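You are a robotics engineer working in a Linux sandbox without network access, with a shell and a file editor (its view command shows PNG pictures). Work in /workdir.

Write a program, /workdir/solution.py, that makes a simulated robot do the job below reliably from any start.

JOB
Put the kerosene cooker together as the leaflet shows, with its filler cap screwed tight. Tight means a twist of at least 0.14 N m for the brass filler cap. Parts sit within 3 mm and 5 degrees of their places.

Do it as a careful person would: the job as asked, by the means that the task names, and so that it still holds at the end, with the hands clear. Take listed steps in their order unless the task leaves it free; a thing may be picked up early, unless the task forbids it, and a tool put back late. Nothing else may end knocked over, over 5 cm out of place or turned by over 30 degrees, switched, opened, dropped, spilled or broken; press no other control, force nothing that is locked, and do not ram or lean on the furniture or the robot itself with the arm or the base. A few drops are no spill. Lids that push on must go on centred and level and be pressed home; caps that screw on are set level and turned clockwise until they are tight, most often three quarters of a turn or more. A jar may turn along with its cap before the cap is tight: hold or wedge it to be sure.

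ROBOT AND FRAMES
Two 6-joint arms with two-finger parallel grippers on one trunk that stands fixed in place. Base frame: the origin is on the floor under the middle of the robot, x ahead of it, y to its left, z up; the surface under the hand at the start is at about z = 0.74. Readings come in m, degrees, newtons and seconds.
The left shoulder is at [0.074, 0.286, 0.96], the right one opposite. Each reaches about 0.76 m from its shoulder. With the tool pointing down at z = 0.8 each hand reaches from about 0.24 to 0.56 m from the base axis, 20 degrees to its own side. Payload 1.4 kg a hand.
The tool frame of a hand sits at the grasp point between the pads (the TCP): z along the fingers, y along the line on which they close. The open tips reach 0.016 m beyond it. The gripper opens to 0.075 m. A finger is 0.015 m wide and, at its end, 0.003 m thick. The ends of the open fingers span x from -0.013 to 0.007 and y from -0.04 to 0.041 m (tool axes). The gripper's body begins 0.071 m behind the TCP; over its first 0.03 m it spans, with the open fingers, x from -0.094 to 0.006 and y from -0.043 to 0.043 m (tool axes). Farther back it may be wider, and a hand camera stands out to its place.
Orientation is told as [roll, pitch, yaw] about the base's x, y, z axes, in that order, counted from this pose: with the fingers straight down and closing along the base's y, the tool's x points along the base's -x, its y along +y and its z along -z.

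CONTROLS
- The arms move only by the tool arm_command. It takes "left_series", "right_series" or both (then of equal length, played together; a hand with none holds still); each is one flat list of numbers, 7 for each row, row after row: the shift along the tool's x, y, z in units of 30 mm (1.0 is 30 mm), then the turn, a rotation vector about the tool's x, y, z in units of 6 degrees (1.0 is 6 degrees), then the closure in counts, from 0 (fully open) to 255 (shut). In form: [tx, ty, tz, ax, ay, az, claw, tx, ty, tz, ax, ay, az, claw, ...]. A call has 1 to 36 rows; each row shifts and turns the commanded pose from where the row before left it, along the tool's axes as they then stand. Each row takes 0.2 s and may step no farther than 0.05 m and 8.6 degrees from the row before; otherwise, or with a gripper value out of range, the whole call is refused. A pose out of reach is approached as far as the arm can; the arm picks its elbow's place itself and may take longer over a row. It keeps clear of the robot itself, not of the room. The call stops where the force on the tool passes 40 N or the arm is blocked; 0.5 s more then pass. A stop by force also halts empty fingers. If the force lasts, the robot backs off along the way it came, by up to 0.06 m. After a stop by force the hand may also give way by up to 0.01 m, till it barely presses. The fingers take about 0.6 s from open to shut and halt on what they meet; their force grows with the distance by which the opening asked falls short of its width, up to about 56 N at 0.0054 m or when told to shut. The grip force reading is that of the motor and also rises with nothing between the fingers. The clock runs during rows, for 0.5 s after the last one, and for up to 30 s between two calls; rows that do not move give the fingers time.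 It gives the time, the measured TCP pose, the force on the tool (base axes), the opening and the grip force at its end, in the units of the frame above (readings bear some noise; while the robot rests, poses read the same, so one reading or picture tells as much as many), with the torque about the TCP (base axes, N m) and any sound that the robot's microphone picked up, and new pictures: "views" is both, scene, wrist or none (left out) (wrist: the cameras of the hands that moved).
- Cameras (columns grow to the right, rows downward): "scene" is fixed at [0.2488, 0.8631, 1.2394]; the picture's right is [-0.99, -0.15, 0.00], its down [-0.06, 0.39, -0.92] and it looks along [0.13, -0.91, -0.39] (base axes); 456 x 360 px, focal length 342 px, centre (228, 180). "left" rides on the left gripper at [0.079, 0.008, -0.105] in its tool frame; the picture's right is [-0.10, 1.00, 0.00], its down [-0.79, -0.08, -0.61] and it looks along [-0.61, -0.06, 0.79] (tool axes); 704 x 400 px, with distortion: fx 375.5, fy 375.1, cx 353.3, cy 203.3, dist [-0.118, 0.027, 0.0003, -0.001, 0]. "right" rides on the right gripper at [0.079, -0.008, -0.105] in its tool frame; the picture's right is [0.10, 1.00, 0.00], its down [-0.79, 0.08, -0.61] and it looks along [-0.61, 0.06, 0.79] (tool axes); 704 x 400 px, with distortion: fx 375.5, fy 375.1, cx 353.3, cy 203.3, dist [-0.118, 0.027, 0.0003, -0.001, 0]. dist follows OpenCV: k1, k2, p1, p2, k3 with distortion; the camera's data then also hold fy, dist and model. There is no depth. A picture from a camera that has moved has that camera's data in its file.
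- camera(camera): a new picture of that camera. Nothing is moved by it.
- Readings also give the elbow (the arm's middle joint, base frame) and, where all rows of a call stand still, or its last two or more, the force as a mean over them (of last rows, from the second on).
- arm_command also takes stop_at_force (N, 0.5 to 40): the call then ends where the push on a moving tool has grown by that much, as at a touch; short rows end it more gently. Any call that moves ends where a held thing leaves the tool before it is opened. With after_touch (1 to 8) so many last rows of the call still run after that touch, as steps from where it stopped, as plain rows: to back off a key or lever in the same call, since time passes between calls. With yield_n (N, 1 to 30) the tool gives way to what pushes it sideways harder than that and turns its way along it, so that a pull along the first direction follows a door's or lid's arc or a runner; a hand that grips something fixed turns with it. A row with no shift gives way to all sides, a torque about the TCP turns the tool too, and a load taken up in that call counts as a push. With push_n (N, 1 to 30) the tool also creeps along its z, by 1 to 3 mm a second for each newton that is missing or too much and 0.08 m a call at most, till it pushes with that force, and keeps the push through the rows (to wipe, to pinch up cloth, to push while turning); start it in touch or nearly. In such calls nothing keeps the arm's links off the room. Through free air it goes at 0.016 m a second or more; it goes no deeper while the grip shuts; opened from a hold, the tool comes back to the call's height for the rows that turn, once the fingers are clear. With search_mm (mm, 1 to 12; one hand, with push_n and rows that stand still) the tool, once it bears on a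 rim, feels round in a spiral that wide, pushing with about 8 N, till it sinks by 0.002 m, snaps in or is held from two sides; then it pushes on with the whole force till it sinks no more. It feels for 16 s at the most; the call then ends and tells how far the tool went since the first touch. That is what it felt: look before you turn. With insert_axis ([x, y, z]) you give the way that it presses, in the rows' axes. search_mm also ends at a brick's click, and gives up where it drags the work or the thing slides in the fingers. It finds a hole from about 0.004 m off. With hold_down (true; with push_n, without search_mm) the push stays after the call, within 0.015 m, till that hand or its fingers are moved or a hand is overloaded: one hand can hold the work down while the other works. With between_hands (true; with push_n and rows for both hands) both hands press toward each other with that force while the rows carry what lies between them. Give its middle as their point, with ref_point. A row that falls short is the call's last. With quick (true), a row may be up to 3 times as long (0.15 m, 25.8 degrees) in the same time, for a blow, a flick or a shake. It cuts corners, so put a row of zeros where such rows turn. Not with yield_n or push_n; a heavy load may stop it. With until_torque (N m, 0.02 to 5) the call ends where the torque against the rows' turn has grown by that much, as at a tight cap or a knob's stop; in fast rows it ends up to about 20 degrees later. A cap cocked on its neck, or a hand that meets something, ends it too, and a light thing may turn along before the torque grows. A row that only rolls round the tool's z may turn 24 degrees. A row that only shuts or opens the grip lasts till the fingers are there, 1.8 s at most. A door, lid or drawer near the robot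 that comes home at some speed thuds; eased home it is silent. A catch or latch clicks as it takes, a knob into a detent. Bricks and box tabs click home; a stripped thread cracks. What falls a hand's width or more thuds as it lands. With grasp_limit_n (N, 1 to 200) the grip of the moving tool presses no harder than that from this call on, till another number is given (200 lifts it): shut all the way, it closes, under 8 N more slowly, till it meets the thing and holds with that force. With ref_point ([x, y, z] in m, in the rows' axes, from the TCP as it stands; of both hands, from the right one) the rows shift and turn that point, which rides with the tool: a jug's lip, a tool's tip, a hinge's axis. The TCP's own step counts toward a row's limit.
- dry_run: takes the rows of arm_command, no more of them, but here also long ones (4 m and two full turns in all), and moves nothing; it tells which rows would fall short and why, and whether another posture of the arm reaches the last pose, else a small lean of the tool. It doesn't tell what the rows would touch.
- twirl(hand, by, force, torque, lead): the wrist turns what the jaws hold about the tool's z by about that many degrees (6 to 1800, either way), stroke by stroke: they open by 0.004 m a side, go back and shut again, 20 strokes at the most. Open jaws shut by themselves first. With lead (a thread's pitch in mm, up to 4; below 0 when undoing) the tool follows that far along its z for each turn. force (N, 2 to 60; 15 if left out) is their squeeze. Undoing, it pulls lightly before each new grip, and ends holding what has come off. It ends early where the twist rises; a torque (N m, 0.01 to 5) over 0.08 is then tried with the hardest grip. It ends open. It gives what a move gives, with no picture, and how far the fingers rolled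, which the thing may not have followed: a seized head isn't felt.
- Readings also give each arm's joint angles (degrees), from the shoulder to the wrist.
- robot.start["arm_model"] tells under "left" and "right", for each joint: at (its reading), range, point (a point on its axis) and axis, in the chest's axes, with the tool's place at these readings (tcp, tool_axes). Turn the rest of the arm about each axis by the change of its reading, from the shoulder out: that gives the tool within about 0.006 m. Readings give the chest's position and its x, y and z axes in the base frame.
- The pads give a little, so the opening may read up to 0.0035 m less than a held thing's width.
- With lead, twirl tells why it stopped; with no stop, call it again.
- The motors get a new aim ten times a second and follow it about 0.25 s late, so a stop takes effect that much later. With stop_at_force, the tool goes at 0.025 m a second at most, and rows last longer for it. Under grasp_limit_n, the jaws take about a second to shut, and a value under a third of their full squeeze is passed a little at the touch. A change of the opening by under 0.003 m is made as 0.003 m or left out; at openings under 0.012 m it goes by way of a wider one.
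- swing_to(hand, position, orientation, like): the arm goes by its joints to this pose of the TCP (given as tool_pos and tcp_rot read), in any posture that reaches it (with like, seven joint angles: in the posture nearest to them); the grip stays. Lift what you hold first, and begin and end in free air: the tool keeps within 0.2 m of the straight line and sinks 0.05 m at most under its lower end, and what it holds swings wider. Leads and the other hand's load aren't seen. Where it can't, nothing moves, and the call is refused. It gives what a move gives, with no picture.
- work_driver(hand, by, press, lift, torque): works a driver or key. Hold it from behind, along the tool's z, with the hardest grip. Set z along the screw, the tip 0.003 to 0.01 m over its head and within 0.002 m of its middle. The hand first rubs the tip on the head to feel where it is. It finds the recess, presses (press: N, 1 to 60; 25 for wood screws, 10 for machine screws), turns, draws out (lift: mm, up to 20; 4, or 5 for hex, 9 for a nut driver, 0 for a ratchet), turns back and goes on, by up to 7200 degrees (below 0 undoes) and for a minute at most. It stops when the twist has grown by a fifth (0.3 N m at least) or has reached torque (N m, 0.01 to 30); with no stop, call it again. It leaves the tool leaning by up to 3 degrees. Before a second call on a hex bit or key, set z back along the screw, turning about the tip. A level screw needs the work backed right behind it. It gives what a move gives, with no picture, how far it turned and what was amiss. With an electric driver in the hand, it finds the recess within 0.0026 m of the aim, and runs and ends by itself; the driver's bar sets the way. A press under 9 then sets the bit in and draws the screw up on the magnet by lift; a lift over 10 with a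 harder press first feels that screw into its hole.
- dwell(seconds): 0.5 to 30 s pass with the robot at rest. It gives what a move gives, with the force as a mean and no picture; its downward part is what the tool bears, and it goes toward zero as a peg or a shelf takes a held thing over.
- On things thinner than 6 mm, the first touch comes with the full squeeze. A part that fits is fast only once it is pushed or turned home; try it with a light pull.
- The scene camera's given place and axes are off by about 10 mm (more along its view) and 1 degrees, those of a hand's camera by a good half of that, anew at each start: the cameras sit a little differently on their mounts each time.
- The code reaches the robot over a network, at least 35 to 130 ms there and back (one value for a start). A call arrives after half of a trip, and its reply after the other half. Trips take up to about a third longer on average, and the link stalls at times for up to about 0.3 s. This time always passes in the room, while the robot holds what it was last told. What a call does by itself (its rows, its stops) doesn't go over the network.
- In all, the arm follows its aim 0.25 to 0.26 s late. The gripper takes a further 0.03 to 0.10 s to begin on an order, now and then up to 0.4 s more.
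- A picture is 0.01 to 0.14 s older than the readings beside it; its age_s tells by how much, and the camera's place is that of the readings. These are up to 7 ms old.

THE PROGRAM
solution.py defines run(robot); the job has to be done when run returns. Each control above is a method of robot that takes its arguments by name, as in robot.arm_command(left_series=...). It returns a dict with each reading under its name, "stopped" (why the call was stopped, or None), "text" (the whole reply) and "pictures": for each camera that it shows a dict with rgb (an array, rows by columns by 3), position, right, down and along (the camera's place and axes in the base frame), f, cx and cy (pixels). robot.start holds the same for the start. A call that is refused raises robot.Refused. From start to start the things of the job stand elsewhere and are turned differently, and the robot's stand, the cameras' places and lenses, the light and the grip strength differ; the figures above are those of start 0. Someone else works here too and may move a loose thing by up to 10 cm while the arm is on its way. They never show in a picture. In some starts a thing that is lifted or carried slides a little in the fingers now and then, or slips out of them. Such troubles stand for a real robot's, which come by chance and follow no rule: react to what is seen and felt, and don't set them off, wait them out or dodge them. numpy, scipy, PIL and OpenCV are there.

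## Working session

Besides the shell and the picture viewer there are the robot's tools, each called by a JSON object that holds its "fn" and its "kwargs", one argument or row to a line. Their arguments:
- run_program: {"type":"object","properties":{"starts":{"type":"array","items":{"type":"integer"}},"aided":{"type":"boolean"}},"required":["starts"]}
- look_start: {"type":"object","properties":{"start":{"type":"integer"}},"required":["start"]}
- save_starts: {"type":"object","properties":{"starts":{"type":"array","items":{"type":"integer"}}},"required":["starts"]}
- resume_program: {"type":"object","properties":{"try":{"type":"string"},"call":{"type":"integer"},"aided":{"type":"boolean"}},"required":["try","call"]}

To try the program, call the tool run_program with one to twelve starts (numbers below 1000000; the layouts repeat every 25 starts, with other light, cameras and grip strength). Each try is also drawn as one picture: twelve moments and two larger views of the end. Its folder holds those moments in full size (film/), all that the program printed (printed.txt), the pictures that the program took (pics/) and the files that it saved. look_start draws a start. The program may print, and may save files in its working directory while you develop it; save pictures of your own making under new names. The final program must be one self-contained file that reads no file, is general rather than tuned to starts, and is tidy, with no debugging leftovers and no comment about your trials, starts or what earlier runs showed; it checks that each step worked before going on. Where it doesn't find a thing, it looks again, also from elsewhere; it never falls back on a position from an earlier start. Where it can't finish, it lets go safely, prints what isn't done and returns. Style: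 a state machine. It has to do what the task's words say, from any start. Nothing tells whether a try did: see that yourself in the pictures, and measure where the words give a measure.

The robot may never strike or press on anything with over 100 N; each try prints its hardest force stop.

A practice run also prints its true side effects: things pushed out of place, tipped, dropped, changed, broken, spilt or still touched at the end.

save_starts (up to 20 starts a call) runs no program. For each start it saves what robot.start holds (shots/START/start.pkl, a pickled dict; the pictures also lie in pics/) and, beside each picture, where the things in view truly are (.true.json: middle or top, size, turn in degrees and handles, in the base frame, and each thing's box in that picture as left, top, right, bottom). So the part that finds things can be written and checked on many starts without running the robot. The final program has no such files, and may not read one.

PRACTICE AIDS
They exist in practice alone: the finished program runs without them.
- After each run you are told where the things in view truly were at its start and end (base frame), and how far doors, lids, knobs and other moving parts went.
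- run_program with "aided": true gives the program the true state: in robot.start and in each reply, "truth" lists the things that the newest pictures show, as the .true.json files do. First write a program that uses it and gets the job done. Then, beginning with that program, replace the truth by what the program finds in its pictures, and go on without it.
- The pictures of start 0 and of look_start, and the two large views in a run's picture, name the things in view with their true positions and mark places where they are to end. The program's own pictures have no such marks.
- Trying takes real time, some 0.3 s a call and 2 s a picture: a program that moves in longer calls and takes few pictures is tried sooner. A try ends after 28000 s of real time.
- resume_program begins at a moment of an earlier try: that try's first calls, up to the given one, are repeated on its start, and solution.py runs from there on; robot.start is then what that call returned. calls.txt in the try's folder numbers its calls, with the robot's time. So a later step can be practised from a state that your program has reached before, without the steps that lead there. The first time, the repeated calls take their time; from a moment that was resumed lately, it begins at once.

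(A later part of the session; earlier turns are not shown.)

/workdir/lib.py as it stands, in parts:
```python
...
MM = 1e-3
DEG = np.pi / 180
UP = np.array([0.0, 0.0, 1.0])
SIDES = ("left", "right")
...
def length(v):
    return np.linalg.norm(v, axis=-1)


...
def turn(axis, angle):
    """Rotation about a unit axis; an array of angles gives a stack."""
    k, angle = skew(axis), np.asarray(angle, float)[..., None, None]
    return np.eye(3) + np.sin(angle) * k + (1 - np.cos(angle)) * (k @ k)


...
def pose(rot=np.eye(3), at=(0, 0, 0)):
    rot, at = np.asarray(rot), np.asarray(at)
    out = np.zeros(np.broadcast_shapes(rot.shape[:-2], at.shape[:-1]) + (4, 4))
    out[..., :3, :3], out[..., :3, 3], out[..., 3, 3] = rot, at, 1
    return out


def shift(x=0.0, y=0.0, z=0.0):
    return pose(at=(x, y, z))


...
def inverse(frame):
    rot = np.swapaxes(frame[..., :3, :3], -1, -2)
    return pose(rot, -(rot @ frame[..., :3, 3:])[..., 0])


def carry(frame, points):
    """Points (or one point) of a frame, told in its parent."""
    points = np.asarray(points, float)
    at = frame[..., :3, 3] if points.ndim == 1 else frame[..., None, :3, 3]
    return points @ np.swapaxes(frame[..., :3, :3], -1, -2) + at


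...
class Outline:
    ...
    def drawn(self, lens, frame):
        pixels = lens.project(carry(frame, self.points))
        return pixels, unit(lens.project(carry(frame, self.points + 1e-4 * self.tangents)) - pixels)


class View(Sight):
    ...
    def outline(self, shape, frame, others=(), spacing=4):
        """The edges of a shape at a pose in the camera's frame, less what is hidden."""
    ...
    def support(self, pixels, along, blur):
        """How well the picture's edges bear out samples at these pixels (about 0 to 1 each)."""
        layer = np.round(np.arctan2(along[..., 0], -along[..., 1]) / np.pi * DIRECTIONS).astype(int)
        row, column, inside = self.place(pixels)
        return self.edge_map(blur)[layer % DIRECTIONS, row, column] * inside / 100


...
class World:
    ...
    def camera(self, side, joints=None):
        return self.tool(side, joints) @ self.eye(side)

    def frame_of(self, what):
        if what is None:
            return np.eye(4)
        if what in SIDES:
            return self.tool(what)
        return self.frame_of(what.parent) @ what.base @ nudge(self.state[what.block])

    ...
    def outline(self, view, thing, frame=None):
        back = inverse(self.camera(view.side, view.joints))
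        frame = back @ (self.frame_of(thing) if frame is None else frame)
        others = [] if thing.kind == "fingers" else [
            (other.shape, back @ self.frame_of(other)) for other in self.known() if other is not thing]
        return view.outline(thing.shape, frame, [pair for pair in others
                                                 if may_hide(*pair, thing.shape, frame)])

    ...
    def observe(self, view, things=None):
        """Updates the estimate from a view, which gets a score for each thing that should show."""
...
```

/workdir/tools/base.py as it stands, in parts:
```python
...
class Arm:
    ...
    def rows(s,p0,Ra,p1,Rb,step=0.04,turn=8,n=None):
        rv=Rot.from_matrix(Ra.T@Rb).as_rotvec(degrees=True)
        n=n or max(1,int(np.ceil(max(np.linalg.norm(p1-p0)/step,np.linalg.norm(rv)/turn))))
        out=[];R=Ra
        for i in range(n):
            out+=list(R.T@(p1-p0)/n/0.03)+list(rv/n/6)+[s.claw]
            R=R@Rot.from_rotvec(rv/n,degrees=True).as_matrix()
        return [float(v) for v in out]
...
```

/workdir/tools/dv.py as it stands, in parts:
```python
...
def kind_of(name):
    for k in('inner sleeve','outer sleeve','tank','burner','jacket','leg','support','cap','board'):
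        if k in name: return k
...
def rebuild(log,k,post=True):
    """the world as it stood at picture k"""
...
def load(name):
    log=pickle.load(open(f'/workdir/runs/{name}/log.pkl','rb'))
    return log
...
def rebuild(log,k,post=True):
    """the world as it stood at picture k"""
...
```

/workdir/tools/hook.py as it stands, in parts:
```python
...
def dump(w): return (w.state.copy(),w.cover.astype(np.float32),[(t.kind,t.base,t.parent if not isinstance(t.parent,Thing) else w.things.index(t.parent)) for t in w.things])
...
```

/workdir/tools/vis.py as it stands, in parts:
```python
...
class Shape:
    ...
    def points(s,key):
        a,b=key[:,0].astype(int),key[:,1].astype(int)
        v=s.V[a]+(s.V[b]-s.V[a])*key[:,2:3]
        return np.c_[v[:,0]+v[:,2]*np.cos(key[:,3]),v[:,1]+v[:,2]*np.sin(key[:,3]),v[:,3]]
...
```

View /workdir/v/a.png

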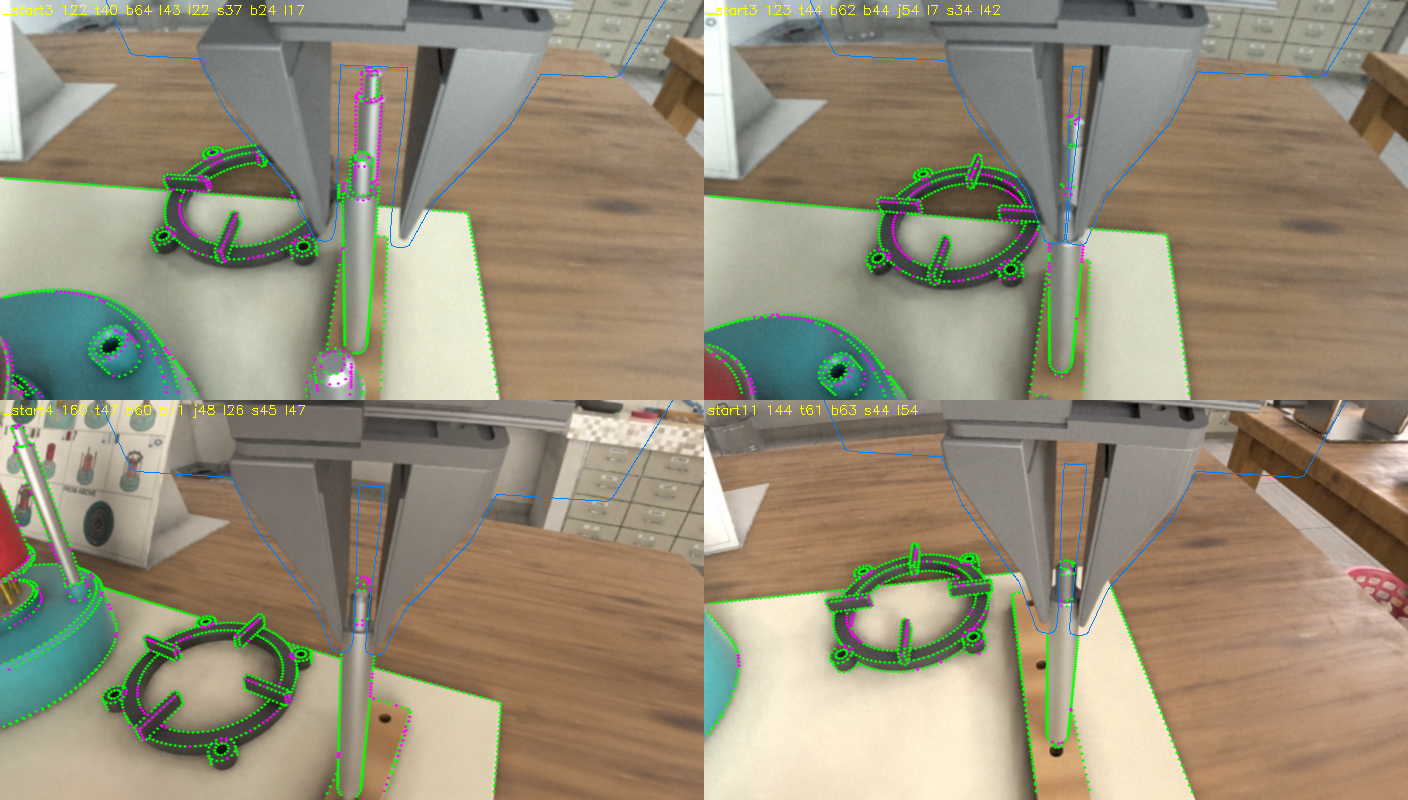

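```bash
cd /workdir/tools && cat > s5.py <<'EOF'
# axial scan of held legs against the truth
from dv import *
res=[]
drops=np.arange(-12,28)*MM
for name in sys.argv[2:]:
    log=load(name);tank=None;n=0
    for k,p in enumerate(log['pics']):
        for t in p['truth'] or []:
            if 'tank' in t['name']: tank=pose(turn(UP,t['yaw']*DEG),[*t['centre'][:2],.752])
        now=[i for i,(kd,b,par) in enumerate(p['pre'][2]) if par in SIDES and kd=='leg']
        n=n+1 if now else 0
        if not now or n>9: continue
        w,v,sc=rebuild(log,k,post=False);leg=w.things[now[0]];w.observe(v)
        F=w.frame_of(leg);C=w.frame_of(w.things[0])@inverse(tank);m=carry(F,(0,0,.0735))
        T=[carry(C,t['centre'])-m for t in p['truth'] if kind_of(t['name'])=='leg']
        if not T: continue
        d=min(T,key=length)@F[:3,:3]
        if length(d[:2])>.01: continue
        back=inverse(w.camera(v.side));rows=[]
        for drop in drops:
            G=F@shift(z=-drop);e=w.outline(v,leg,G)
            if not len(e): rows.append(np.zeros((0,5)));continue
            px,al=e.drawn(v.lens,back@G)
            rows.append(np.c_[e.points[:,2],abs(e.tangents[:,2]),v.support(px,al,1),v.support(px,al,2),length(e.points[:,:2])])
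        res.append(dict(name=name,k=k,own=leg.parent==v.side,true=-d[2],rows=rows,score=v.scores.get(leg,-1),n=n))
pickle.dump(res,open(sys.argv[1],'wb'))
EOF
export OMP_NUM_THREADS=1; (python3 s5.py /tmp/s5a.pkl 023_start{3,4,11,5} 021_start{0,1} & python3 s5.py /tmp/s5b.pkl 023_start{18,7} 021_start{2,10,14} 020_start17; wait)
cat > s6.py <<'EOF'
import pickle,numpy as np
res=pickle.load(open('/tmp/s5a.pkl','rb'))+pickle.load(open('/tmp/s5b.pkl','rb'));drops=np.arange(-12,28)
def curve(r,f): return np.array([f(x) for x in r['rows']])
end=lambda x,m=.0585:abs(x[:,0]-.0735)>m
V={'all1':lambda x:x[:,2].sum(),'ends1':lambda x:x[end(x),2].sum(),'ends1-':lambda x:(x[end(x),2]-.1).sum(),'rims1':lambda x:x[x[:,1]<.5,2].sum(),'ends2':lambda x:x[end(x),3].sum(),
 'rim2x':lambda x:(x[:,2]*(1+(x[:,1]<.5)))[end(x)].sum(),'all+rim':lambda x:((x[:,2]-.12)*(1+2*(x[:,1]<.5))).sum()}
for own in(True,False):
    R=[r for r in res if r['own']==own and (own or r['score']>.25)]
    for nm,f in V.items():
        err=[];mar=[]
        for r in R:
            c=curve(r,f);b=c.argmax();err.append(drops[b]-r['true']*1e3);mar.append(c[b]-c[abs(drops-drops[b])>3].max())
        err=np.array(err);mar=np.array(mar)
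        print(own,nm,len(R),'ok %.2f'%(abs(err)<2.5).mean(),*['m>%g: %d/%d'%(m,((abs(err)<2.5)&(mar>m)).sum(),(mar>m).sum()) for m in(.5,1,2,3)])
EOF
python3 s6.py
```

```text
True all1 226 ok 0.93 m>0.5: 210/220 m>1: 208/217 m>2: 198/205 m>3: 178/182
True ends1 226 ok 0.96 m>0.5: 212/220 m>1: 211/218 m>2: 199/205 m>3: 185/188
True ends1- 226 ok 0.96 m>0.5: 216/226 m>1: 214/221 m>2: 205/211 m>3: 188/191
True rims1 226 ok 0.94 m>0.5: 212/221 m>1: 207/214 m>2: 194/199 m>3: 164/167
True ends2 226 ok 0.95 m>0.5: 215/223 m>1: 207/215 m>2: 199/203 m>3: 169/172
True rim2x 226 ok 0.95 m>0.5: 214/223 m>1: 213/221 m>2: 208/216 m>3: 205/211
True all+rim 226 ok 0.96 m>0.5: 216/225 m>1: 216/224 m>2: 216/224 m>3: 215/221
False all1 155 ok 0.90 m>0.5: 136/143 m>1: 132/139 m>2: 107/109 m>3: 90/92
False ends1 155 ok 0.91 m>0.5: 129/137 m>1: 124/131 m>2: 97/100 m>3: 82/83
False ends1- 155 ok 0.90 m>0.5: 128/137 m>1: 118/122 m>2: 87/88 m>3: 67/68
False rims1 155 ok 0.74 m>0.5: 104/120 m>1: 92/101 m>2: 50/50 m>3: 30/30
False ends2 155 ok 0.79 m>0.5: 111/131 m>1: 100/113 m>2: 65/68 m>3: 46/47
False rim2x 155 ok 0.89 m>0.5: 133/146 m>1: 127/138 m>2: 119/125 m>3: 100/102
False all+rim 155 ok 0.87 m>0.5: 134/150 m>1: 130/141 m>2: 121/128 m>3: 113/116
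```

```bash
cd /workdir/tools && cat >> s6.py <<'EOF'
print()
f=V['all+rim']
for r in res:
    if not(r['own'] or r['score']>.25): continue
    c=curve(r,f);b=c.argmax();e=drops[b]-r['true']*1e3
    gain=c[b]-c[abs(drops)<=1].max()
    if abs(e)>=2.5 or abs(r['true'])>.003: print(r['name'][2:],r['k'],'own' if r['own'] else 'hlp','n',r['n'],'sc%.0f'%(100*r['score']),'true %.1f found %d gain %.1f'%(r['true']*1e3,drops[b],gain),'BAD'*int(abs(e)>=2.5))
EOF
python3 s6.py | tail -n +16
```

```text
3_start3 123 own n 1 sc42 true 17.9 found 0 gain 0.0 BAD
3_start3 124 own n 2 sc40 true 19.8 found 16 gain 10.2 BAD
3_start3 125 hlp n 3 sc35 true 16.6 found 14 gain 8.0 BAD
3_start3 126 hlp n 4 sc39 true 16.7 found 18 gain 6.2 
3_start3 127 own n 5 sc41 true 17.5 found 13 gain 16.2 BAD
3_start3 128 hlp n 6 sc35 true 16.8 found 17 gain 9.5 
3_start3 129 own n 7 sc33 true 16.5 found 17 gain 19.7 
3_start3 130 hlp n 8 sc34 true 16.3 found 17 gain 6.8 
3_start3 131 own n 9 sc34 true 16.2 found 15 gain 15.3 
3_start3 209 hlp n 3 sc34 true -0.1 found 9 gain 3.9 BAD
3_start3 224 hlp n 3 sc37 true -0.7 found 21 gain 0.6 BAD
3_start4 160 own n 1 sc47 true 8.9 found 0 gain 0.0 BAD
3_start4 161 own n 2 sc44 true 9.4 found 7 gain 12.4 
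3_start4 162 hlp n 3 sc35 true 9.6 found 9 gain 5.0 
3_start4 163 hlp n 4 sc35 true 9.3 found 9 gain 13.8 
3_start4 164 own n 5 sc46 true 9.0 found 8 gain 19.5 
3_start4 165 hlp n 6 sc32 true 8.6 found 17 gain 13.6 BAD
3_start4 166 own n 7 sc38 true 8.5 found 8 gain 13.0 
3_start4 167 hlp n 8 sc41 true 8.3 found 9 gain 7.5 
3_start4 168 own n 9 sc48 true 8.1 found 8 gain 13.8 
3_start11 122 hlp n 8 sc30 true 0.3 found 19 gain 0.1 BAD
3_start11 144 own n 1 sc54 true 4.5 found 0 gain 0.0 BAD
3_start11 145 own n 2 sc52 true 3.5 found 0 gain 0.0 BAD
3_start11 146 hlp n 3 sc35 true 3.0 found 8 gain 7.7 BAD
3_start11 149 hlp n 6 sc37 true 1.4 found 4 gain 5.3 BAD
1_start0 129 hlp n 3 sc47 true 0.0 found 5 gain 4.4 BAD
3_start18 163 hlp n 3 sc27 true 0.3 found 8 gain 9.1 BAD
3_start18 443 hlp n 4 sc32 true 1.1 found 5 gain 1.3 BAD
3_start18 467 own n 2 sc31 true 2.2 found -1 gain 0.0 BAD
3_start18 468 hlp n 3 sc42 true 0.3 found 6 gain 4.4 BAD
3_start18 470 hlp n 5 sc37 true 0.1 found 20 gain 1.8 BAD
3_start7 112 hlp n 7 sc53 true -0.1 found 17 gain 1.0 BAD
1_start2 138 own n 1 sc29 true -0.8 found -7 gain 2.7 BAD
1_start2 289 hlp n 3 sc27 true -0.1 found 22 gain 11.4 BAD
1_start2 290 hlp n 4 sc28 true 0.2 found 23 gain 2.0 BAD
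1_start2 302 own n 2 sc32 true -6.1 found 1 gain 0.0 BAD
1_start2 322 hlp n 6 sc41 true 0.6 found 5 gain 0.7 BAD
1_start2 324 hlp n 8 sc43 true 0.7 found 9 gain 0.5 BAD
1_start10 139 hlp n 3 sc32 true 0.0 found 7 gain 3.7 BAD
1_start10 223 hlp n 3 sc34 true -0.4 found 22 gain 0.9 BAD
0_start17 125 own n 2 sc57 true 0.2 found -11 gain 0.7 BAD
0_start17 127 hlp n 4 sc28 true 0.1 found 14 gain 2.3 BAD
```

```bash
cd /workdir; grep "support lost\|BEHIND\|STOP\|SOUND" runs/023_start18/dev.txt | sed 's/ w0.0.*support lost://; s/clock.*//' | awk '{k=$0; sub(/^ *p[0-9]+ c[0-9]+ [lr]/,"",k); if (k!=last) print; last=k}' | cut -c1-190; grep -h BEHIND runs/023_start{4,7,11,5}/dev.txt | sed 's/clock.*//'
```

```text
  BEHIND 1542 right aim [18.  25.5 64.3 27.8 99.7 16.4] at [ 17.4  23.7  69.4  26.2 100.3  16.3] tcp [ 597.1 -156.1 1079.7] F [0.0, -0.4, -2.7] 
  STOP 1547 stopped in row 13 (right hand): the held thing left the tool; the commanded pose is now the measured one
  p489 c1551 l [([0.481, 0.076, 0.943], 18)]
  p493 c1564 l [([0.482, 0.075, 0.943], 16)]
  p498 c1580 l [([0.482, 0.079, 0.943], 18)]
  p507 c1609 l [([0.461, 0.066, 0.916], 65)]
  p514 c1630 l [([0.473, 0.07, 0.929], 42)]
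  p515 c1633 l [([0.47, 0.071, 0.924], 50)]
  p518 c1642 l [([0.47, 0.072, 0.924], 52)]
  p539 c1713 l [([0.463, 0.069, 0.918], 62)]
  BEHIND 1733 left aim [-24.2  25.3  76.   53.8 103.9 -58.1] at [-23.2  27.1  74.4  49.8  99.1 -57.5] tcp [474.1  49.2 990.9] F [3.9, 1.1, -0.9] 
  p546 c1735 l [([0.447, 0.063, 0.92], 79)]
  BEHIND 1736 left aim [-32.1  36.7  44.7  73.9 105.  -27.1] at [-32.3  36.6  42.7  79.1 109.4 -27.7] tcp [ 396.8   -8.  1054.9] F [-1.9, 1.6, -2.0] 
  p547 c1738 l [([0.462, 0.062, 0.915], 66)]
  p549 c1744 l [([0.461, 0.064, 0.916], 66)]
  p563 c1789 l [([0.474, 0.066, 0.927], 45)]
  p564 c1792 l [([0.474, 0.066, 0.927], 44)]
  BEHIND 1809 left aim [-52.3  46.4  46.7  70.3  75.9 -56. ] at [-51.8  47.9  42.6  72.6  77.2 -56.3] tcp [370.4 -99.5 949.6] F [-2.1, 2.8, -1.5] 
  p570 c1811 l [([0.474, 0.066, 0.927], 44)]
  p572 c1818 l [([0.464, 0.06, 0.916], 65)]
  p579 c1839 l [([0.466, 0.064, 0.918], 62)]
  p583 c1852 l [([0.473, 0.01, 0.882], 88)]
  p587 c1865 l [([0.474, 0.011, 0.882], 87)]
  BEHIND 638 left aim [-44.5  32.3  50.   48.4  99.8   2.2] at [-45.1  29.5  55.1  46.6  99.1   1.4] tcp [ 420.4  -98.  1075.8] F [1.6, -1.4, -1.7] 
  BEHIND 628 right aim [30.4 34.7 60.4 10.5 98.1  2. ] at [30.7 32.2 67.6  8.5 97.2  1.3] tcp [ 606.     3.8 1086.6] F [-1.5, -1.3, -5.5] 
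  BEHIND 566 right aim [ 15.3  15.1  66.9  51.3  85.8 -22.2] at [ 16.   13.9  71.1  50.9  85.9 -22.4] tcp [ 498.5 -176.6 1101.8] F [-0.1, -0.4, -4.1] 
  BEHIND 576 right aim [48.4 35.1 53.6 63.7 91.1  5.4] at [48.9 32.8 57.8 61.4 92.2  4.9] tcp [ 377.1   62.3 1006.1] F [-4.5, -4.6, -6.2] 
```

```bash
cd /workdir; ls; wc -l src/*.py; cat build.sh; ls tools runs 2>/dev/null | head -100
```

```text
bak
build.sh
d
lib.py
pics
runs
shots
solution.py
src
start0
tools
v
   227 src/a_geometry.py
   203 src/b_shapes.py
   181 src/c_vision.py
   399 src/d_world.py
   286 src/e_arm.py
   235 src/f_plan.py
   201 src/g_search.py
   644 src/h_job.py
  2376 total
#!/bin/bash
# build.sh [extra files]
cd /workdir; cat src/[a-z]_*.py > lib.py; cat lib.py "$@" > solution.py
runs:
002_start1
003_start0
004_start0
005_start0
005_start5
005_start7
006_start0
007_start0
008_start0
009_start0
010_start0
011_start0
012_start0
013_start0
014_start1
014_start10
014_start2
014_start3
014_start4
014_start5
014_start6
014_start7
014_start8
014_start9
015_start11
015_start13
015_start15
015_start17
015_start18
015_start19
016_start0
016_start5
016_start7
017_start7
018_start0
018_start1
018_start11
018_start18
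018_start2
018_start3
018_start4
018_start7
019_start1
020_start17
021_start0
021_start1
021_start10
021_start14
021_start18
021_start2
022_start1
023_start11
023_start18
023_start3
023_start4
023_start5
023_start7

tools:
base.py
c1.py
c2.py
c3.py
dev.txt
dv.py
e1.py
ed.py
f1.py
f2.py
f3.py
fake.py
h1.py
h2.py
h3.py
hook.py
hook0.py
kin0.py
l1.py
log.pkl
m1.py
mont.py
off.py
p1.py
p2.py
p3.py
r1.py
r2.py
r3.py
r4.py
r5.py
r6.py
r7.py
refit.py
s1.py
s2.py
s3.py
s4.py
s5.py
s6.py
```

```bash
cd /workdir; cat src/a_geometry.py src/b_shapes.py
```

```text
"""Assembles the kerosene cooker with two arms and their hand cameras.

Models of the parts are matched to the edges in each picture. One Kalman filter keeps the poses
of the parts together with the errors of the arms and of the camera mounts. Grasps, viewpoints
and paths are chosen against that model, and a state machine runs and checks the steps.
Lengths are in metres and angles in radians, except in the tables of sizes (mm, degrees).
"""
import functools
import itertools

import cv2
import numpy as np
from scipy.optimize import linear_sum_assignment
from scipy.sparse.csgraph import dijkstra
from scipy.spatial.transform import Rotation

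MM = 1e-3
DEG = np.pi / 180
UP = np.array([0.0, 0.0, 1.0])
SIDES = ("left", "right")


class Trouble(Exception):
    """A step did not work out; the message says how."""


# ---------------------------------------------------------------- geometry

def length(v):
    return np.linalg.norm(v, axis=-1)


def unit(v):
    return v / np.maximum(length(v), 1e-12)[..., None]


def skew(v):
    return np.array([[0, -v[2], v[1]], [v[2], 0, -v[0]], [-v[1], v[0], 0]])


def turn(axis, angle):
    """Rotation about a unit axis; an array of angles gives a stack."""
    k, angle = skew(axis), np.asarray(angle, float)[..., None, None]
    return np.eye(3) + np.sin(angle) * k + (1 - np.cos(angle)) * (k @ k)


def rotation(vector):
    return turn(unit(np.asarray(vector, float)), length(vector))


def pose(rot=np.eye(3), at=(0, 0, 0)):
    rot, at = np.asarray(rot), np.asarray(at)
    out = np.zeros(np.broadcast_shapes(rot.shape[:-2], at.shape[:-1]) + (4, 4))
    out[..., :3, :3], out[..., :3, 3], out[..., 3, 3] = rot, at, 1
    return out


def shift(x=0.0, y=0.0, z=0.0):
    return pose(at=(x, y, z))


def spin(angle):
    return pose(turn(UP, angle))


def inverse(frame):
    rot = np.swapaxes(frame[..., :3, :3], -1, -2)
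    return pose(rot, -(rot @ frame[..., :3, 3:])[..., 0])


def carry(frame, points):
    """Points (or one point) of a frame, told in its parent."""
    points = np.asarray(points, float)
    at = frame[..., :3, 3] if points.ndim == 1 else frame[..., None, :3, 3]
    return points @ np.swapaxes(frame[..., :3, :3], -1, -2) + at


def nudge(twist):
    """The pose for a shift and a rotation vector."""
    return pose(rotation(twist[3:]), twist[:3])


def twist_of(frame):
    return np.r_[frame[:3, 3], Rotation.from_matrix(frame[:3, :3]).as_rotvec()]


def adjoint(frame):
    """Takes a twist from a frame to its parent."""
    rot = frame[:3, :3]
    return np.block([[rot, skew(frame[:3, 3]) @ rot], [np.zeros((3, 3)), rot]])


def angle_between(a, b):
    return np.arctan2(length(np.cross(a, b)), np.sum(a * b, axis=-1))


def swing(a, b):
    """The least rotation that takes direction a to direction b."""
    return turn(unit(np.cross(a, b)), angle_between(a, b))


def spread(x, y, z, roll, pitch, yaw):
    """Standard deviations of a pose from mm and degrees."""
    return np.array([x * MM, y * MM, z * MM, roll * DEG, pitch * DEG, yaw * DEG])


# ---------------------------------------------------------------- the robot's build

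DOWN = np.diag([-1.0, 1.0, -1.0])
SHOULDER = {"left": np.array([0.06, 0.3, 0.96]), "right": np.array([0.06, -0.3, 0.96])}
JOINT_AXES = np.array([(0, 0, 1), (0, 1, 0), (0, 1, 0), (0, 1, 0), (-1, 0, 0), (0, 0, -1)], float)
JOINT_POINTS = np.array([(0, 0, 0), (20, 0, 0), (20, 0, 264), (265, 0, 324), (265, 0, 250),
                         (265, 0, 250)]) * MM
JOINT_ZERO = np.array([0, 0, 90, 90, 90, 0]) * DEG
JOINT_LOW = np.array([-110, -60, 28, -85, 6, -115]) * DEG
JOINT_HIGH = np.array([110, 115, 170, 85, 174, 115]) * DEG
WRIST_TO_TCP = np.array([44, 0, 166.3]) * MM
CAMERA_AT = np.array([79, 0, -105]) * MM
PAD = np.array([-2.5, 0, 8]) * MM
OPEN = 75 * MM


def chain(side, q):
    """Tool pose, joint places and joint axes for joint angles, or for a stack of them."""
    rot = np.broadcast_to(np.eye(3), q.shape[:-1] + (3, 3))
    origin, places, axes = SHOULDER[side], [], []
    for j, (axis, point) in enumerate(zip(JOINT_AXES, JOINT_POINTS)):
        places.append(origin + rot @ point)
        axes.append(rot @ axis)
        rot = rot @ turn(axis, q[..., j] - JOINT_ZERO[j])
        origin = places[-1] - rot @ point
    rot = rot @ DOWN
    return pose(rot, places[-1] + rot @ WRIST_TO_TCP), np.stack(places, -2), np.stack(axes, -2)


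def solve_joints(side, tool):
    """Joint angles for tool poses; NaN where the arm is too short."""
    wrist = carry(tool, -WRIST_TO_TCP) - SHOULDER[side]
    heading = np.arctan2(wrist[..., 1], wrist[..., 0])
    rot = turn(UP, -heading) @ tool[..., :3, :3]
    pitch = np.arctan2(rot[..., 0, 2], -rot[..., 2, 2])
    out = length(wrist[..., :2]) - 0.02 - 0.074 * np.sin(pitch)
    high = wrist[..., 2] + 0.074 * np.cos(pitch)
    upper, fore, span = 0.264, np.hypot(0.245, 0.06), np.hypot(out, high)
    span = np.where((span < upper + fore) & (span > 0.05), span, np.nan)
    lift = np.arctan2(out, high) - np.arccos((upper**2 + span**2 - fore**2) / (2 * upper * span))
    bend = np.arccos((span**2 - upper**2 - fore**2) / (2 * upper * fore)) + np.arctan2(0.06, 0.245)
    ahead = np.cos(pitch)[..., None] * rot[..., 0, :] + np.sin(pitch)[..., None] * rot[..., 2, :]
    return np.stack([heading, lift, bend, np.pi - pitch - lift - bend,
                     np.arccos(np.clip(rot[..., 1, 2], -1, 1)),
                     np.arctan2(ahead[..., 1], -ahead[..., 0])], -1)


def jacobian(side, q):
    """Twists of the tool about the base's origin, one column for each joint."""
    _, places, axes = chain(side, q)
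    return np.c_[np.cross(places, axes), axes].T


def levers(side, q):
    """Lever of the hand's weight about each joint."""
    tool, places, axes = chain(side, q)
    weight = carry(tool, (-0.04, 0, -0.13))[..., None, :]
    return np.sum(np.cross(weight - places, -UP) * axes, -1)


def leaning(heading, pitch, roll=0.0):
    """Tool orientation: fingers down, leant forward by pitch toward a heading."""
    return turn(UP, heading) @ turn((1, 0, 0), roll) @ turn((0, -1, 0), pitch) @ DOWN


def corners(x, y, z):
    return np.array(list(itertools.product(x, y, z)), float)


# A finger in the tool frame, with y counted outward from its pad.
FINGER_PIECES = [np.array(piece, float) * MM for piece in (
    [(6, -1, 16.5), (6, 2.7, 16.5), (2, -1, 17), (-8, -1, 13.5), (-8, 2.5, 13.5), (6, 7.6, -12),
     (6, 0.5, -12), (-30, 7.6, -12), (-30, 0.5, -12)],
    [(6, 7.6, -12), (6, 0.5, -12), (-30, 7.6, -12), (-30, 0.5, -12), (7, 21, -45), (7, 24, -62),
     (6, 2, -62), (-49, 1, -30), (-49, 15, -30), (-60, 2, -62), (-60, 24, -62)],
    [(-49, 1, -30), (-49, 15, -30), (-85, 2, -49), (-85, 22, -49), (-94, 2, -66), (-94, 24, -66),
     (-60, 2, -62), (-60, 24, -62)])]
FINGER_EDGES = np.array([[(5.9, 2.6, 16.5), (6.1, 7.6, -12.1)],
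                         [(6.1, 7.6, -12.1), (7.1, 20.4, -45.4)],
                         [(5.9, -0.7, 13.4), (6.2, 2.8, -47.7)],
                         [(-7.6, -0.2, 13.4), (-36.9, 1.0, -20.9)],
                         [(5.9, -0.7, 13.4), (-7.6, -0.2, 13.4)]]) * MM
PALM = corners((-94, 7), (-55, 55), (-95, -62)) * MM


def on_finger(points, sign, width):
    return (points + (0, width / 2, 0)) * (1, sign, 1)


def finger_balls():
    """Balls (x, y, z, radius) that fill one finger."""
    balls = []
    for z in (14, 10, 5, 0, -6, -13, -21, -30, -40, -52):
        half = np.interp(-z, (-16, 12, 45, 62), (1.4, 3.8, 10.5, 12))
        back = np.interp(-z, (-16, -13, 30, 49, 55), (-2, -8, -49, -85, -94))
        count = int((6 - back) / (half + 4)) + 2
        balls += [(x, half, z, half) for x in np.linspace(back + half, 6.5 - half, count)]
    return np.array(balls) * MM


FINGER_BALLS = finger_balls()
HAND_BALLS = np.array(
    [(x, y, -80, 20) for x in (-78, -55, -32, -10) for y in (-36, -12, 12, 36)]
    + [(-44, 0, z, 36) for z in (-115, -145, -175)]
    + [(85, 0, -113, 33), (55, 0, -125, 12), (30, 0, -130, 12), (5, 0, -135, 12)]) * MM


def hand_balls(width):
    fingers = [np.c_[on_finger(FINGER_BALLS[:, :3], sign, width), FINGER_BALLS[:, 3]]
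               for sign in (1, -1)]
    return np.vstack(fingers + [HAND_BALLS])


def link_balls(places):
    """Balls along the upper arm, the forearm and the wrist."""
    centres = [places[..., j, :] + t * (places[..., j + 1, :] - places[..., j, :])
               for j, count in ((1, 4), (2, 6), (3, 2)) for t in np.arange(1, count + 1) / count]
    centres = np.stack(centres, -2)
    return np.concatenate([centres, np.full(centres.shape[:-1] + (1,), 0.045)], -1)


# ---------------------------------------------------------------- shapes of the parts

BOX_SIGNS = corners((-1, 1), (-1, 1), (-1, 1))


class Shape:
    """A part made of lathed profiles and boxes, standing on its origin with z as its axis.

    lathes: (x, y, [(radius, z), ...]), each profile counter-clockwise.
    boxes: (x, y, heading, length, width, bottom, top).
    bulk: tubes (x, y, inner radius, outer radius, bottom, top) that hold the lathes, for collisions.
    """

    def __init__(self, lathes=(), boxes=(), bulk=()):
        self.lathes = [(np.array([x, y, 0]) * MM, np.array(line) * MM) for x, y, line in lathes]
        self.boxes = [(pose(turn(UP, heading * DEG), np.array([x, y, (low + high) / 2]) * MM),
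                       np.array([long, wide, high - low]) * MM / 2)
                      for x, y, heading, long, wide, low, high in boxes]
        self.bulk = np.array(bulk, float).reshape(-1, 6) * MM
        self.balls = self._balls()
        low, high = self.balls[:, :3].min(0), self.balls[:, :3].max(0)
        self.middle = (low + high) / 2
        self.reach = (length(self.balls[:, :3] - self.middle) + self.balls[:, 3]).max()
        self.height = max([top for *_, top in self.bulk] + [f[2, 3] + h[2] for f, h in self.boxes])
        self.radius = (length(self.balls[:, :2]) + self.balls[:, 3]).max()
        self.round = not boxes and not any(at.any() for at, _ in self.lathes)
        self.slim = self.height > 10 * self.radius
        self.leeway = 0.2 * MM / np.array([self.radius, self.radius, self.height])
        self.samples, self.sketched = int(40 + 300 * self.radius), {}

    def _balls(self):
        balls = []
        for x, y, _, radius, low, high in self.bulk:
            size = min(radius, (high - low) / 2, 7 * MM if radius < 10 * MM else 3 * MM)
            around = np.linspace(0, 2 * np.pi, int(2 * np.pi * (radius - size) / 0.013) + 2)[1:]
            for z in np.linspace(low + size, high - size, int((high - low) / 0.014) + 2):
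                balls += [(x + (radius - size) * np.cos(a), y + (radius - size) * np.sin(a), z, size)
                          for a in around]
        for frame, half in self.boxes:
            balls += [(*point, 0) for point in carry(frame, BOX_SIGNS * half)]
        return np.array(balls)

    def marks(self, frame, count=24):
        """A few points spread over the part at a pose."""
        return carry(frame, self.balls[np.linspace(0, len(self.balls) - 1, count).astype(int), :3])

    def flipped(self, frame):
        """The pose that fills the same place the other way up."""
        return frame @ pose(turn((1, 0, 0), np.pi), (0, 0, self.height))

    def distance(self, points):
        """Signed distance of points from the part's bulk."""
        gaps = [np.stack([abs(np.hypot(points[..., 0] - x, points[..., 1] - y) - mid) - (outer - mid),
                          abs(points[..., 2] - (low + high) / 2) - (high - low) / 2], -1)
                for x, y, inner, outer, low, high in self.bulk
                for mid in [(inner + outer) / 2 if inner else 0]]
        gaps += [abs(carry(inverse(frame), points)) - half for frame, half in self.boxes]
        return np.min([length(np.maximum(gap, 0)) + np.minimum(gap.max(-1), 0) for gap in gaps], 0)

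    def edges(self, eye, step):
        """Points and directions along the rims, creases and contours that face an eye."""
        found = [piece for at, line in self.lathes for piece in lathe_edges(at, line, eye, step)]
        found += [piece for frame, half in self.boxes for piece in box_edges(frame, half, eye, step)]
        return np.vstack([p for p, _ in found]), unit(np.vstack([t for _, t in found]))

    def first_hit(self, points, ways):
        """How far each ray goes till it meets the part, leaving out its first millimetre."""
        hits = [lathe_hit(line, points - at, ways) for at, line in self.lathes]
        for frame, half in self.boxes:
            local, along = carry(inverse(frame), points), ways @ frame[:3, :3] + 1e-12
            a, b = (-half - local) / along, (half - local) / along
            enter = np.maximum(np.minimum(a, b).max(1), MM)
            hits.append(np.where(enter < np.maximum(a, b).min(1), enter, np.inf))
        return np.min(hits, 0)

    def hides(self, points, eye):
        """Whether the part lies between each point and an eye."""
        return self.first_hit(points, unit(eye - points)) < length(eye - points)

    def sketches(self, eyes):
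        """For each eye, a fixed count of visible edge points with their directions."""
        away = eyes - self.middle
        keys = np.round(np.c_[5 * unit(away), 2.5 * np.log(length(away))]).astype(int)
        keys, which = np.unique(keys, axis=0, return_inverse=True)
        for key in {*map(tuple, keys)} - {*self.sketched}:
            eye = self.middle + unit(np.array(key[:3]) + 0.01) * np.exp(key[3] / 2.5)
            points, tangents = self.edges(eye, self.reach / 14)
            shown = np.nonzero(~self.hides(points, eye))[0]
            shown = shown[np.linspace(0, len(shown) - 1, self.samples).astype(int)]
            self.sketched[key] = np.c_[points[shown], tangents[shown]]
        found = np.array([self.sketched[tuple(key)] for key in keys])[which.ravel()]
        return found[..., :3], found[..., 3:]


def lathe_edges(at, line, eye, step):
    eye = eye - at
    bearing, run = np.arctan2(eye[1], eye[0]), np.diff(line, axis=0)
    normal = unit(np.c_[run[:, 1], -run[:, 0]])
    sway = normal[:, 0] * np.hypot(eye[0], eye[1])
    limit = normal[:, 0] * line[:-1, 0] - normal[:, 1] * (eye[2] - line[:-1, 1])
    for i, (radius, z) in enumerate(line):
        if radius < 0.1 * MM:
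            continue
        count = max(12, int(2 * np.pi * radius / step))
        around = (np.arange(count) + 0.5) * 2 * np.pi / count
        faces = [max(i - 1, 0), min(i, len(run) - 1)]
        front = sway[faces, None] * np.cos(around) > limit[faces, None]
        convex = np.linalg.det(run[faces]) > -1e-12
        around = bearing + around[front.any(0) if convex else front.all(0)]
        cos, sin, zero = np.cos(around), np.sin(around), np.zeros(len(around))
        yield at + np.c_[radius * cos, radius * sin, zero + z], np.c_[-sin, cos, zero]
    for i in np.nonzero((normal[:, 0] > 0.1) & (abs(limit) < sway))[0]:
        count = int(length(run[i]) / step + 0.5)
        radius, z = (line[i] + (np.arange(count)[:, None] + 0.5) / max(count, 1) * run[i]).T
        for around in bearing + np.array([-1, 1]) * np.arccos(limit[i] / sway[i]):
            cos, sin = np.cos(around), np.sin(around)
            yield (at + np.c_[radius * cos, radius * sin, z],
                   np.tile([run[i, 0] * cos, run[i, 0] * sin, run[i, 1]], (count, 1)))


def box_edges(frame, half, eye, step):
    eye = carry(inverse(frame), eye)
    for signs, axis in itertools.product(BOX_SIGNS, range(3)):
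        if signs[axis] < 0 and np.delete(signs * eye > half, axis).any():
            count = int(2 * half[axis] / step + 0.5)
            points = np.tile(signs * half, (count, 1))
            points[:, axis] += (np.arange(count) + 0.5) / max(count, 1) * 2 * half[axis]
            yield carry(frame, points), np.tile(frame[:3, axis], (count, 1))


def lathe_hit(line, points, ways):
    """How far rays go till they meet a lathed profile."""
    rise = np.where(abs(ways[:, 2]) < 1e-6, 1e-6, ways[:, 2])
    a = np.sum(ways[:, :2] ** 2, 1) + 1e-12
    b, c = np.sum(points[:, :2] * ways[:, :2], 1), np.sum(points[:, :2] ** 2, 1)
    ends = (np.array([[line[:, 1].min() - 1e-5], [line[:, 1].max() + 1e-5]]) - points[:, 2]) / rise
    first, last = np.maximum(ends.min(0), MM), ends.max(0)
    t = np.clip(-b / a, first, last)
    near = (first < last) & ((a * t + 2 * b) * t + c < line[:, 0].max() ** 2)
    hits = np.full(len(points), np.inf)
    if near.any():
        a, b, c, rise = a[near], b[near], c[near], rise[near]
        radius, (widen, climb) = line[:-1, :1], np.diff(line, axis=0).T[:, :, None]
        u, v = (line[:-1, 1:] - points[near, 2]) / rise, (climb + 1e-7) / rise
        qa, qb = a * v * v - widen**2 + 1e-20, (a * u + b) * v - radius * widen
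        root = qb * qb - qa * ((a * u + 2 * b) * u + c - radius**2)
        along = (np.multiply.outer((-1, 1), np.sqrt(np.maximum(root, 0))) - qb) / qa
        t = u + v * along
        hits[near] = np.where((root >= 0) & (along > 0) & (along < 1) & (t > MM), t, np.inf).min((0, 1))
    return hits


def ring(inner, outer, low, high):
    return [(inner, low), (outer, low), (outer, high), (inner, high), (inner, low)]


def tube(inner, outer, height):
    return Shape([(0, 0, ring(inner, outer, 0, height))], bulk=[(0, 0, inner, outer, 0, height)])


def circle(radius, first):
    """Four places round an axis, with their bearings."""
    return [(radius * np.cos(a * DEG), radius * np.sin(a * DEG), a) for a in first + np.arange(4) * 90]


SOCKETS = circle(78, 45)
NECK = (0, -76)
KNOB = [(6.9, 76), (5, 78), (0, 78)]
DRUM = (0, 0, [(0, 0), (90, 0), (95, 5), (95, 51), (91, 55), (42.9, 55), (42.9, 64.1), (40.7, 62),
               (40.7, 55), (0, 55)])
SHAPES = {
    "board": Shape(boxes=[(0, 0, 0, 860, 340, -12, 0), (345.5, 0, 90, 241, 32, 0, 16)]),
    "drum": Shape([DRUM], bulk=[(0, 0, 0, 95, 0, 55)]),
    "neck": Shape([(0, 0, [(9.4, 0), (9.4, 15), (0, 15)])], bulk=[(0, 0, 0, 9.4, 0, 15)]),
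    "tank": Shape(
        [DRUM, (*NECK, [(9.4, 55), (9.4, 70), (0, 70)])]
        + [(x, y, [(8.4, 55), (8.4, 71), (6.2, 71), (4.2, 69), (4.2, 55)]) for x, y, _ in SOCKETS],
        bulk=[(0, 0, 0, 95, 0, 55), (0, 0, 40.7, 43, 55, 64), (*NECK, 0, 9.4, 55, 70)]
        + [(x, y, 0, 8.4, 55, 71) for x, y, _ in SOCKETS]),
    "cap": Shape([(0, 0, [(9.8, 0), (13.5, 0), (13.5, 18.2), (12, 20), (0, 20)]),
                  (0, 0, [(0, 10), (9.8, 10), (9.8, 0)])],
                 bulk=[(0, 0, 0, 13.5, 0, 20)]),
    "burner": Shape(
        [(0, 0, [(0, 0), (39.8, 0), (39.8, 10), (0, 10)]),
         (0, 0, [(0, 41), (51.8, 41), (51.8, 44), (46.2, 44), (43.4, 51), (43.4, 44), (35.2, 44),
                 (32.6, 51), (32.6, 44), (20.5, 44), (20.5, 49), (17.5, 52), (6.9, 52)] + KNOB)],
        bulk=[(0, 0, 0, 39.8, 0, 40), (0, 0, 0, 52, 40, 44), (0, 0, 0, 44, 44, 52),
              (0, 0, 0, 6.9, 52, 78)]),
    "inner sleeve": Shape(
        [(0, 0, [(0, 0), (23.7, 0), (23.7, 58), (26.7, 58), (26.7, 61), (6.9, 61)] + KNOB)],
        bulk=[(0, 0, 0, 23.7, 0, 57), (0, 0, 0, 26.7, 57, 61), (0, 0, 0, 6.9, 61, 78)]),
    "outer sleeve": tube(36.2, 38.3, 74.2),
    "jacket": tube(47.6, 49.5, 90),
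    "leg": Shape([(0, 0, [(0, 0), (2.4, 0), (3.8, 1.5), (3.8, 14), (6.45, 14), (6.45, 133),
                          (3.8, 133), (3.8, 145.5), (2.4, 147), (0, 147)])],
                 bulk=[(0, 0, 0, 3.9, 0, 147), (0, 0, 0, 6.5, 14, 133)]),
    "support": Shape(
        [(0, 0, ring(60, 72, 0, 12.8))] + [(x, y, ring(4.7, 9.3, 0, 12.8)) for x, y, _ in SOCKETS],
        [(x, y, a, 39, 4.9, 13.2, 26) for x, y, a in circle(56.2, 0)],
        bulk=[(0, 0, 60, 72, 0, 13)] + [(x, y, 0, 9.3, 0, 13) for x, y, _ in SOCKETS]),
}
```

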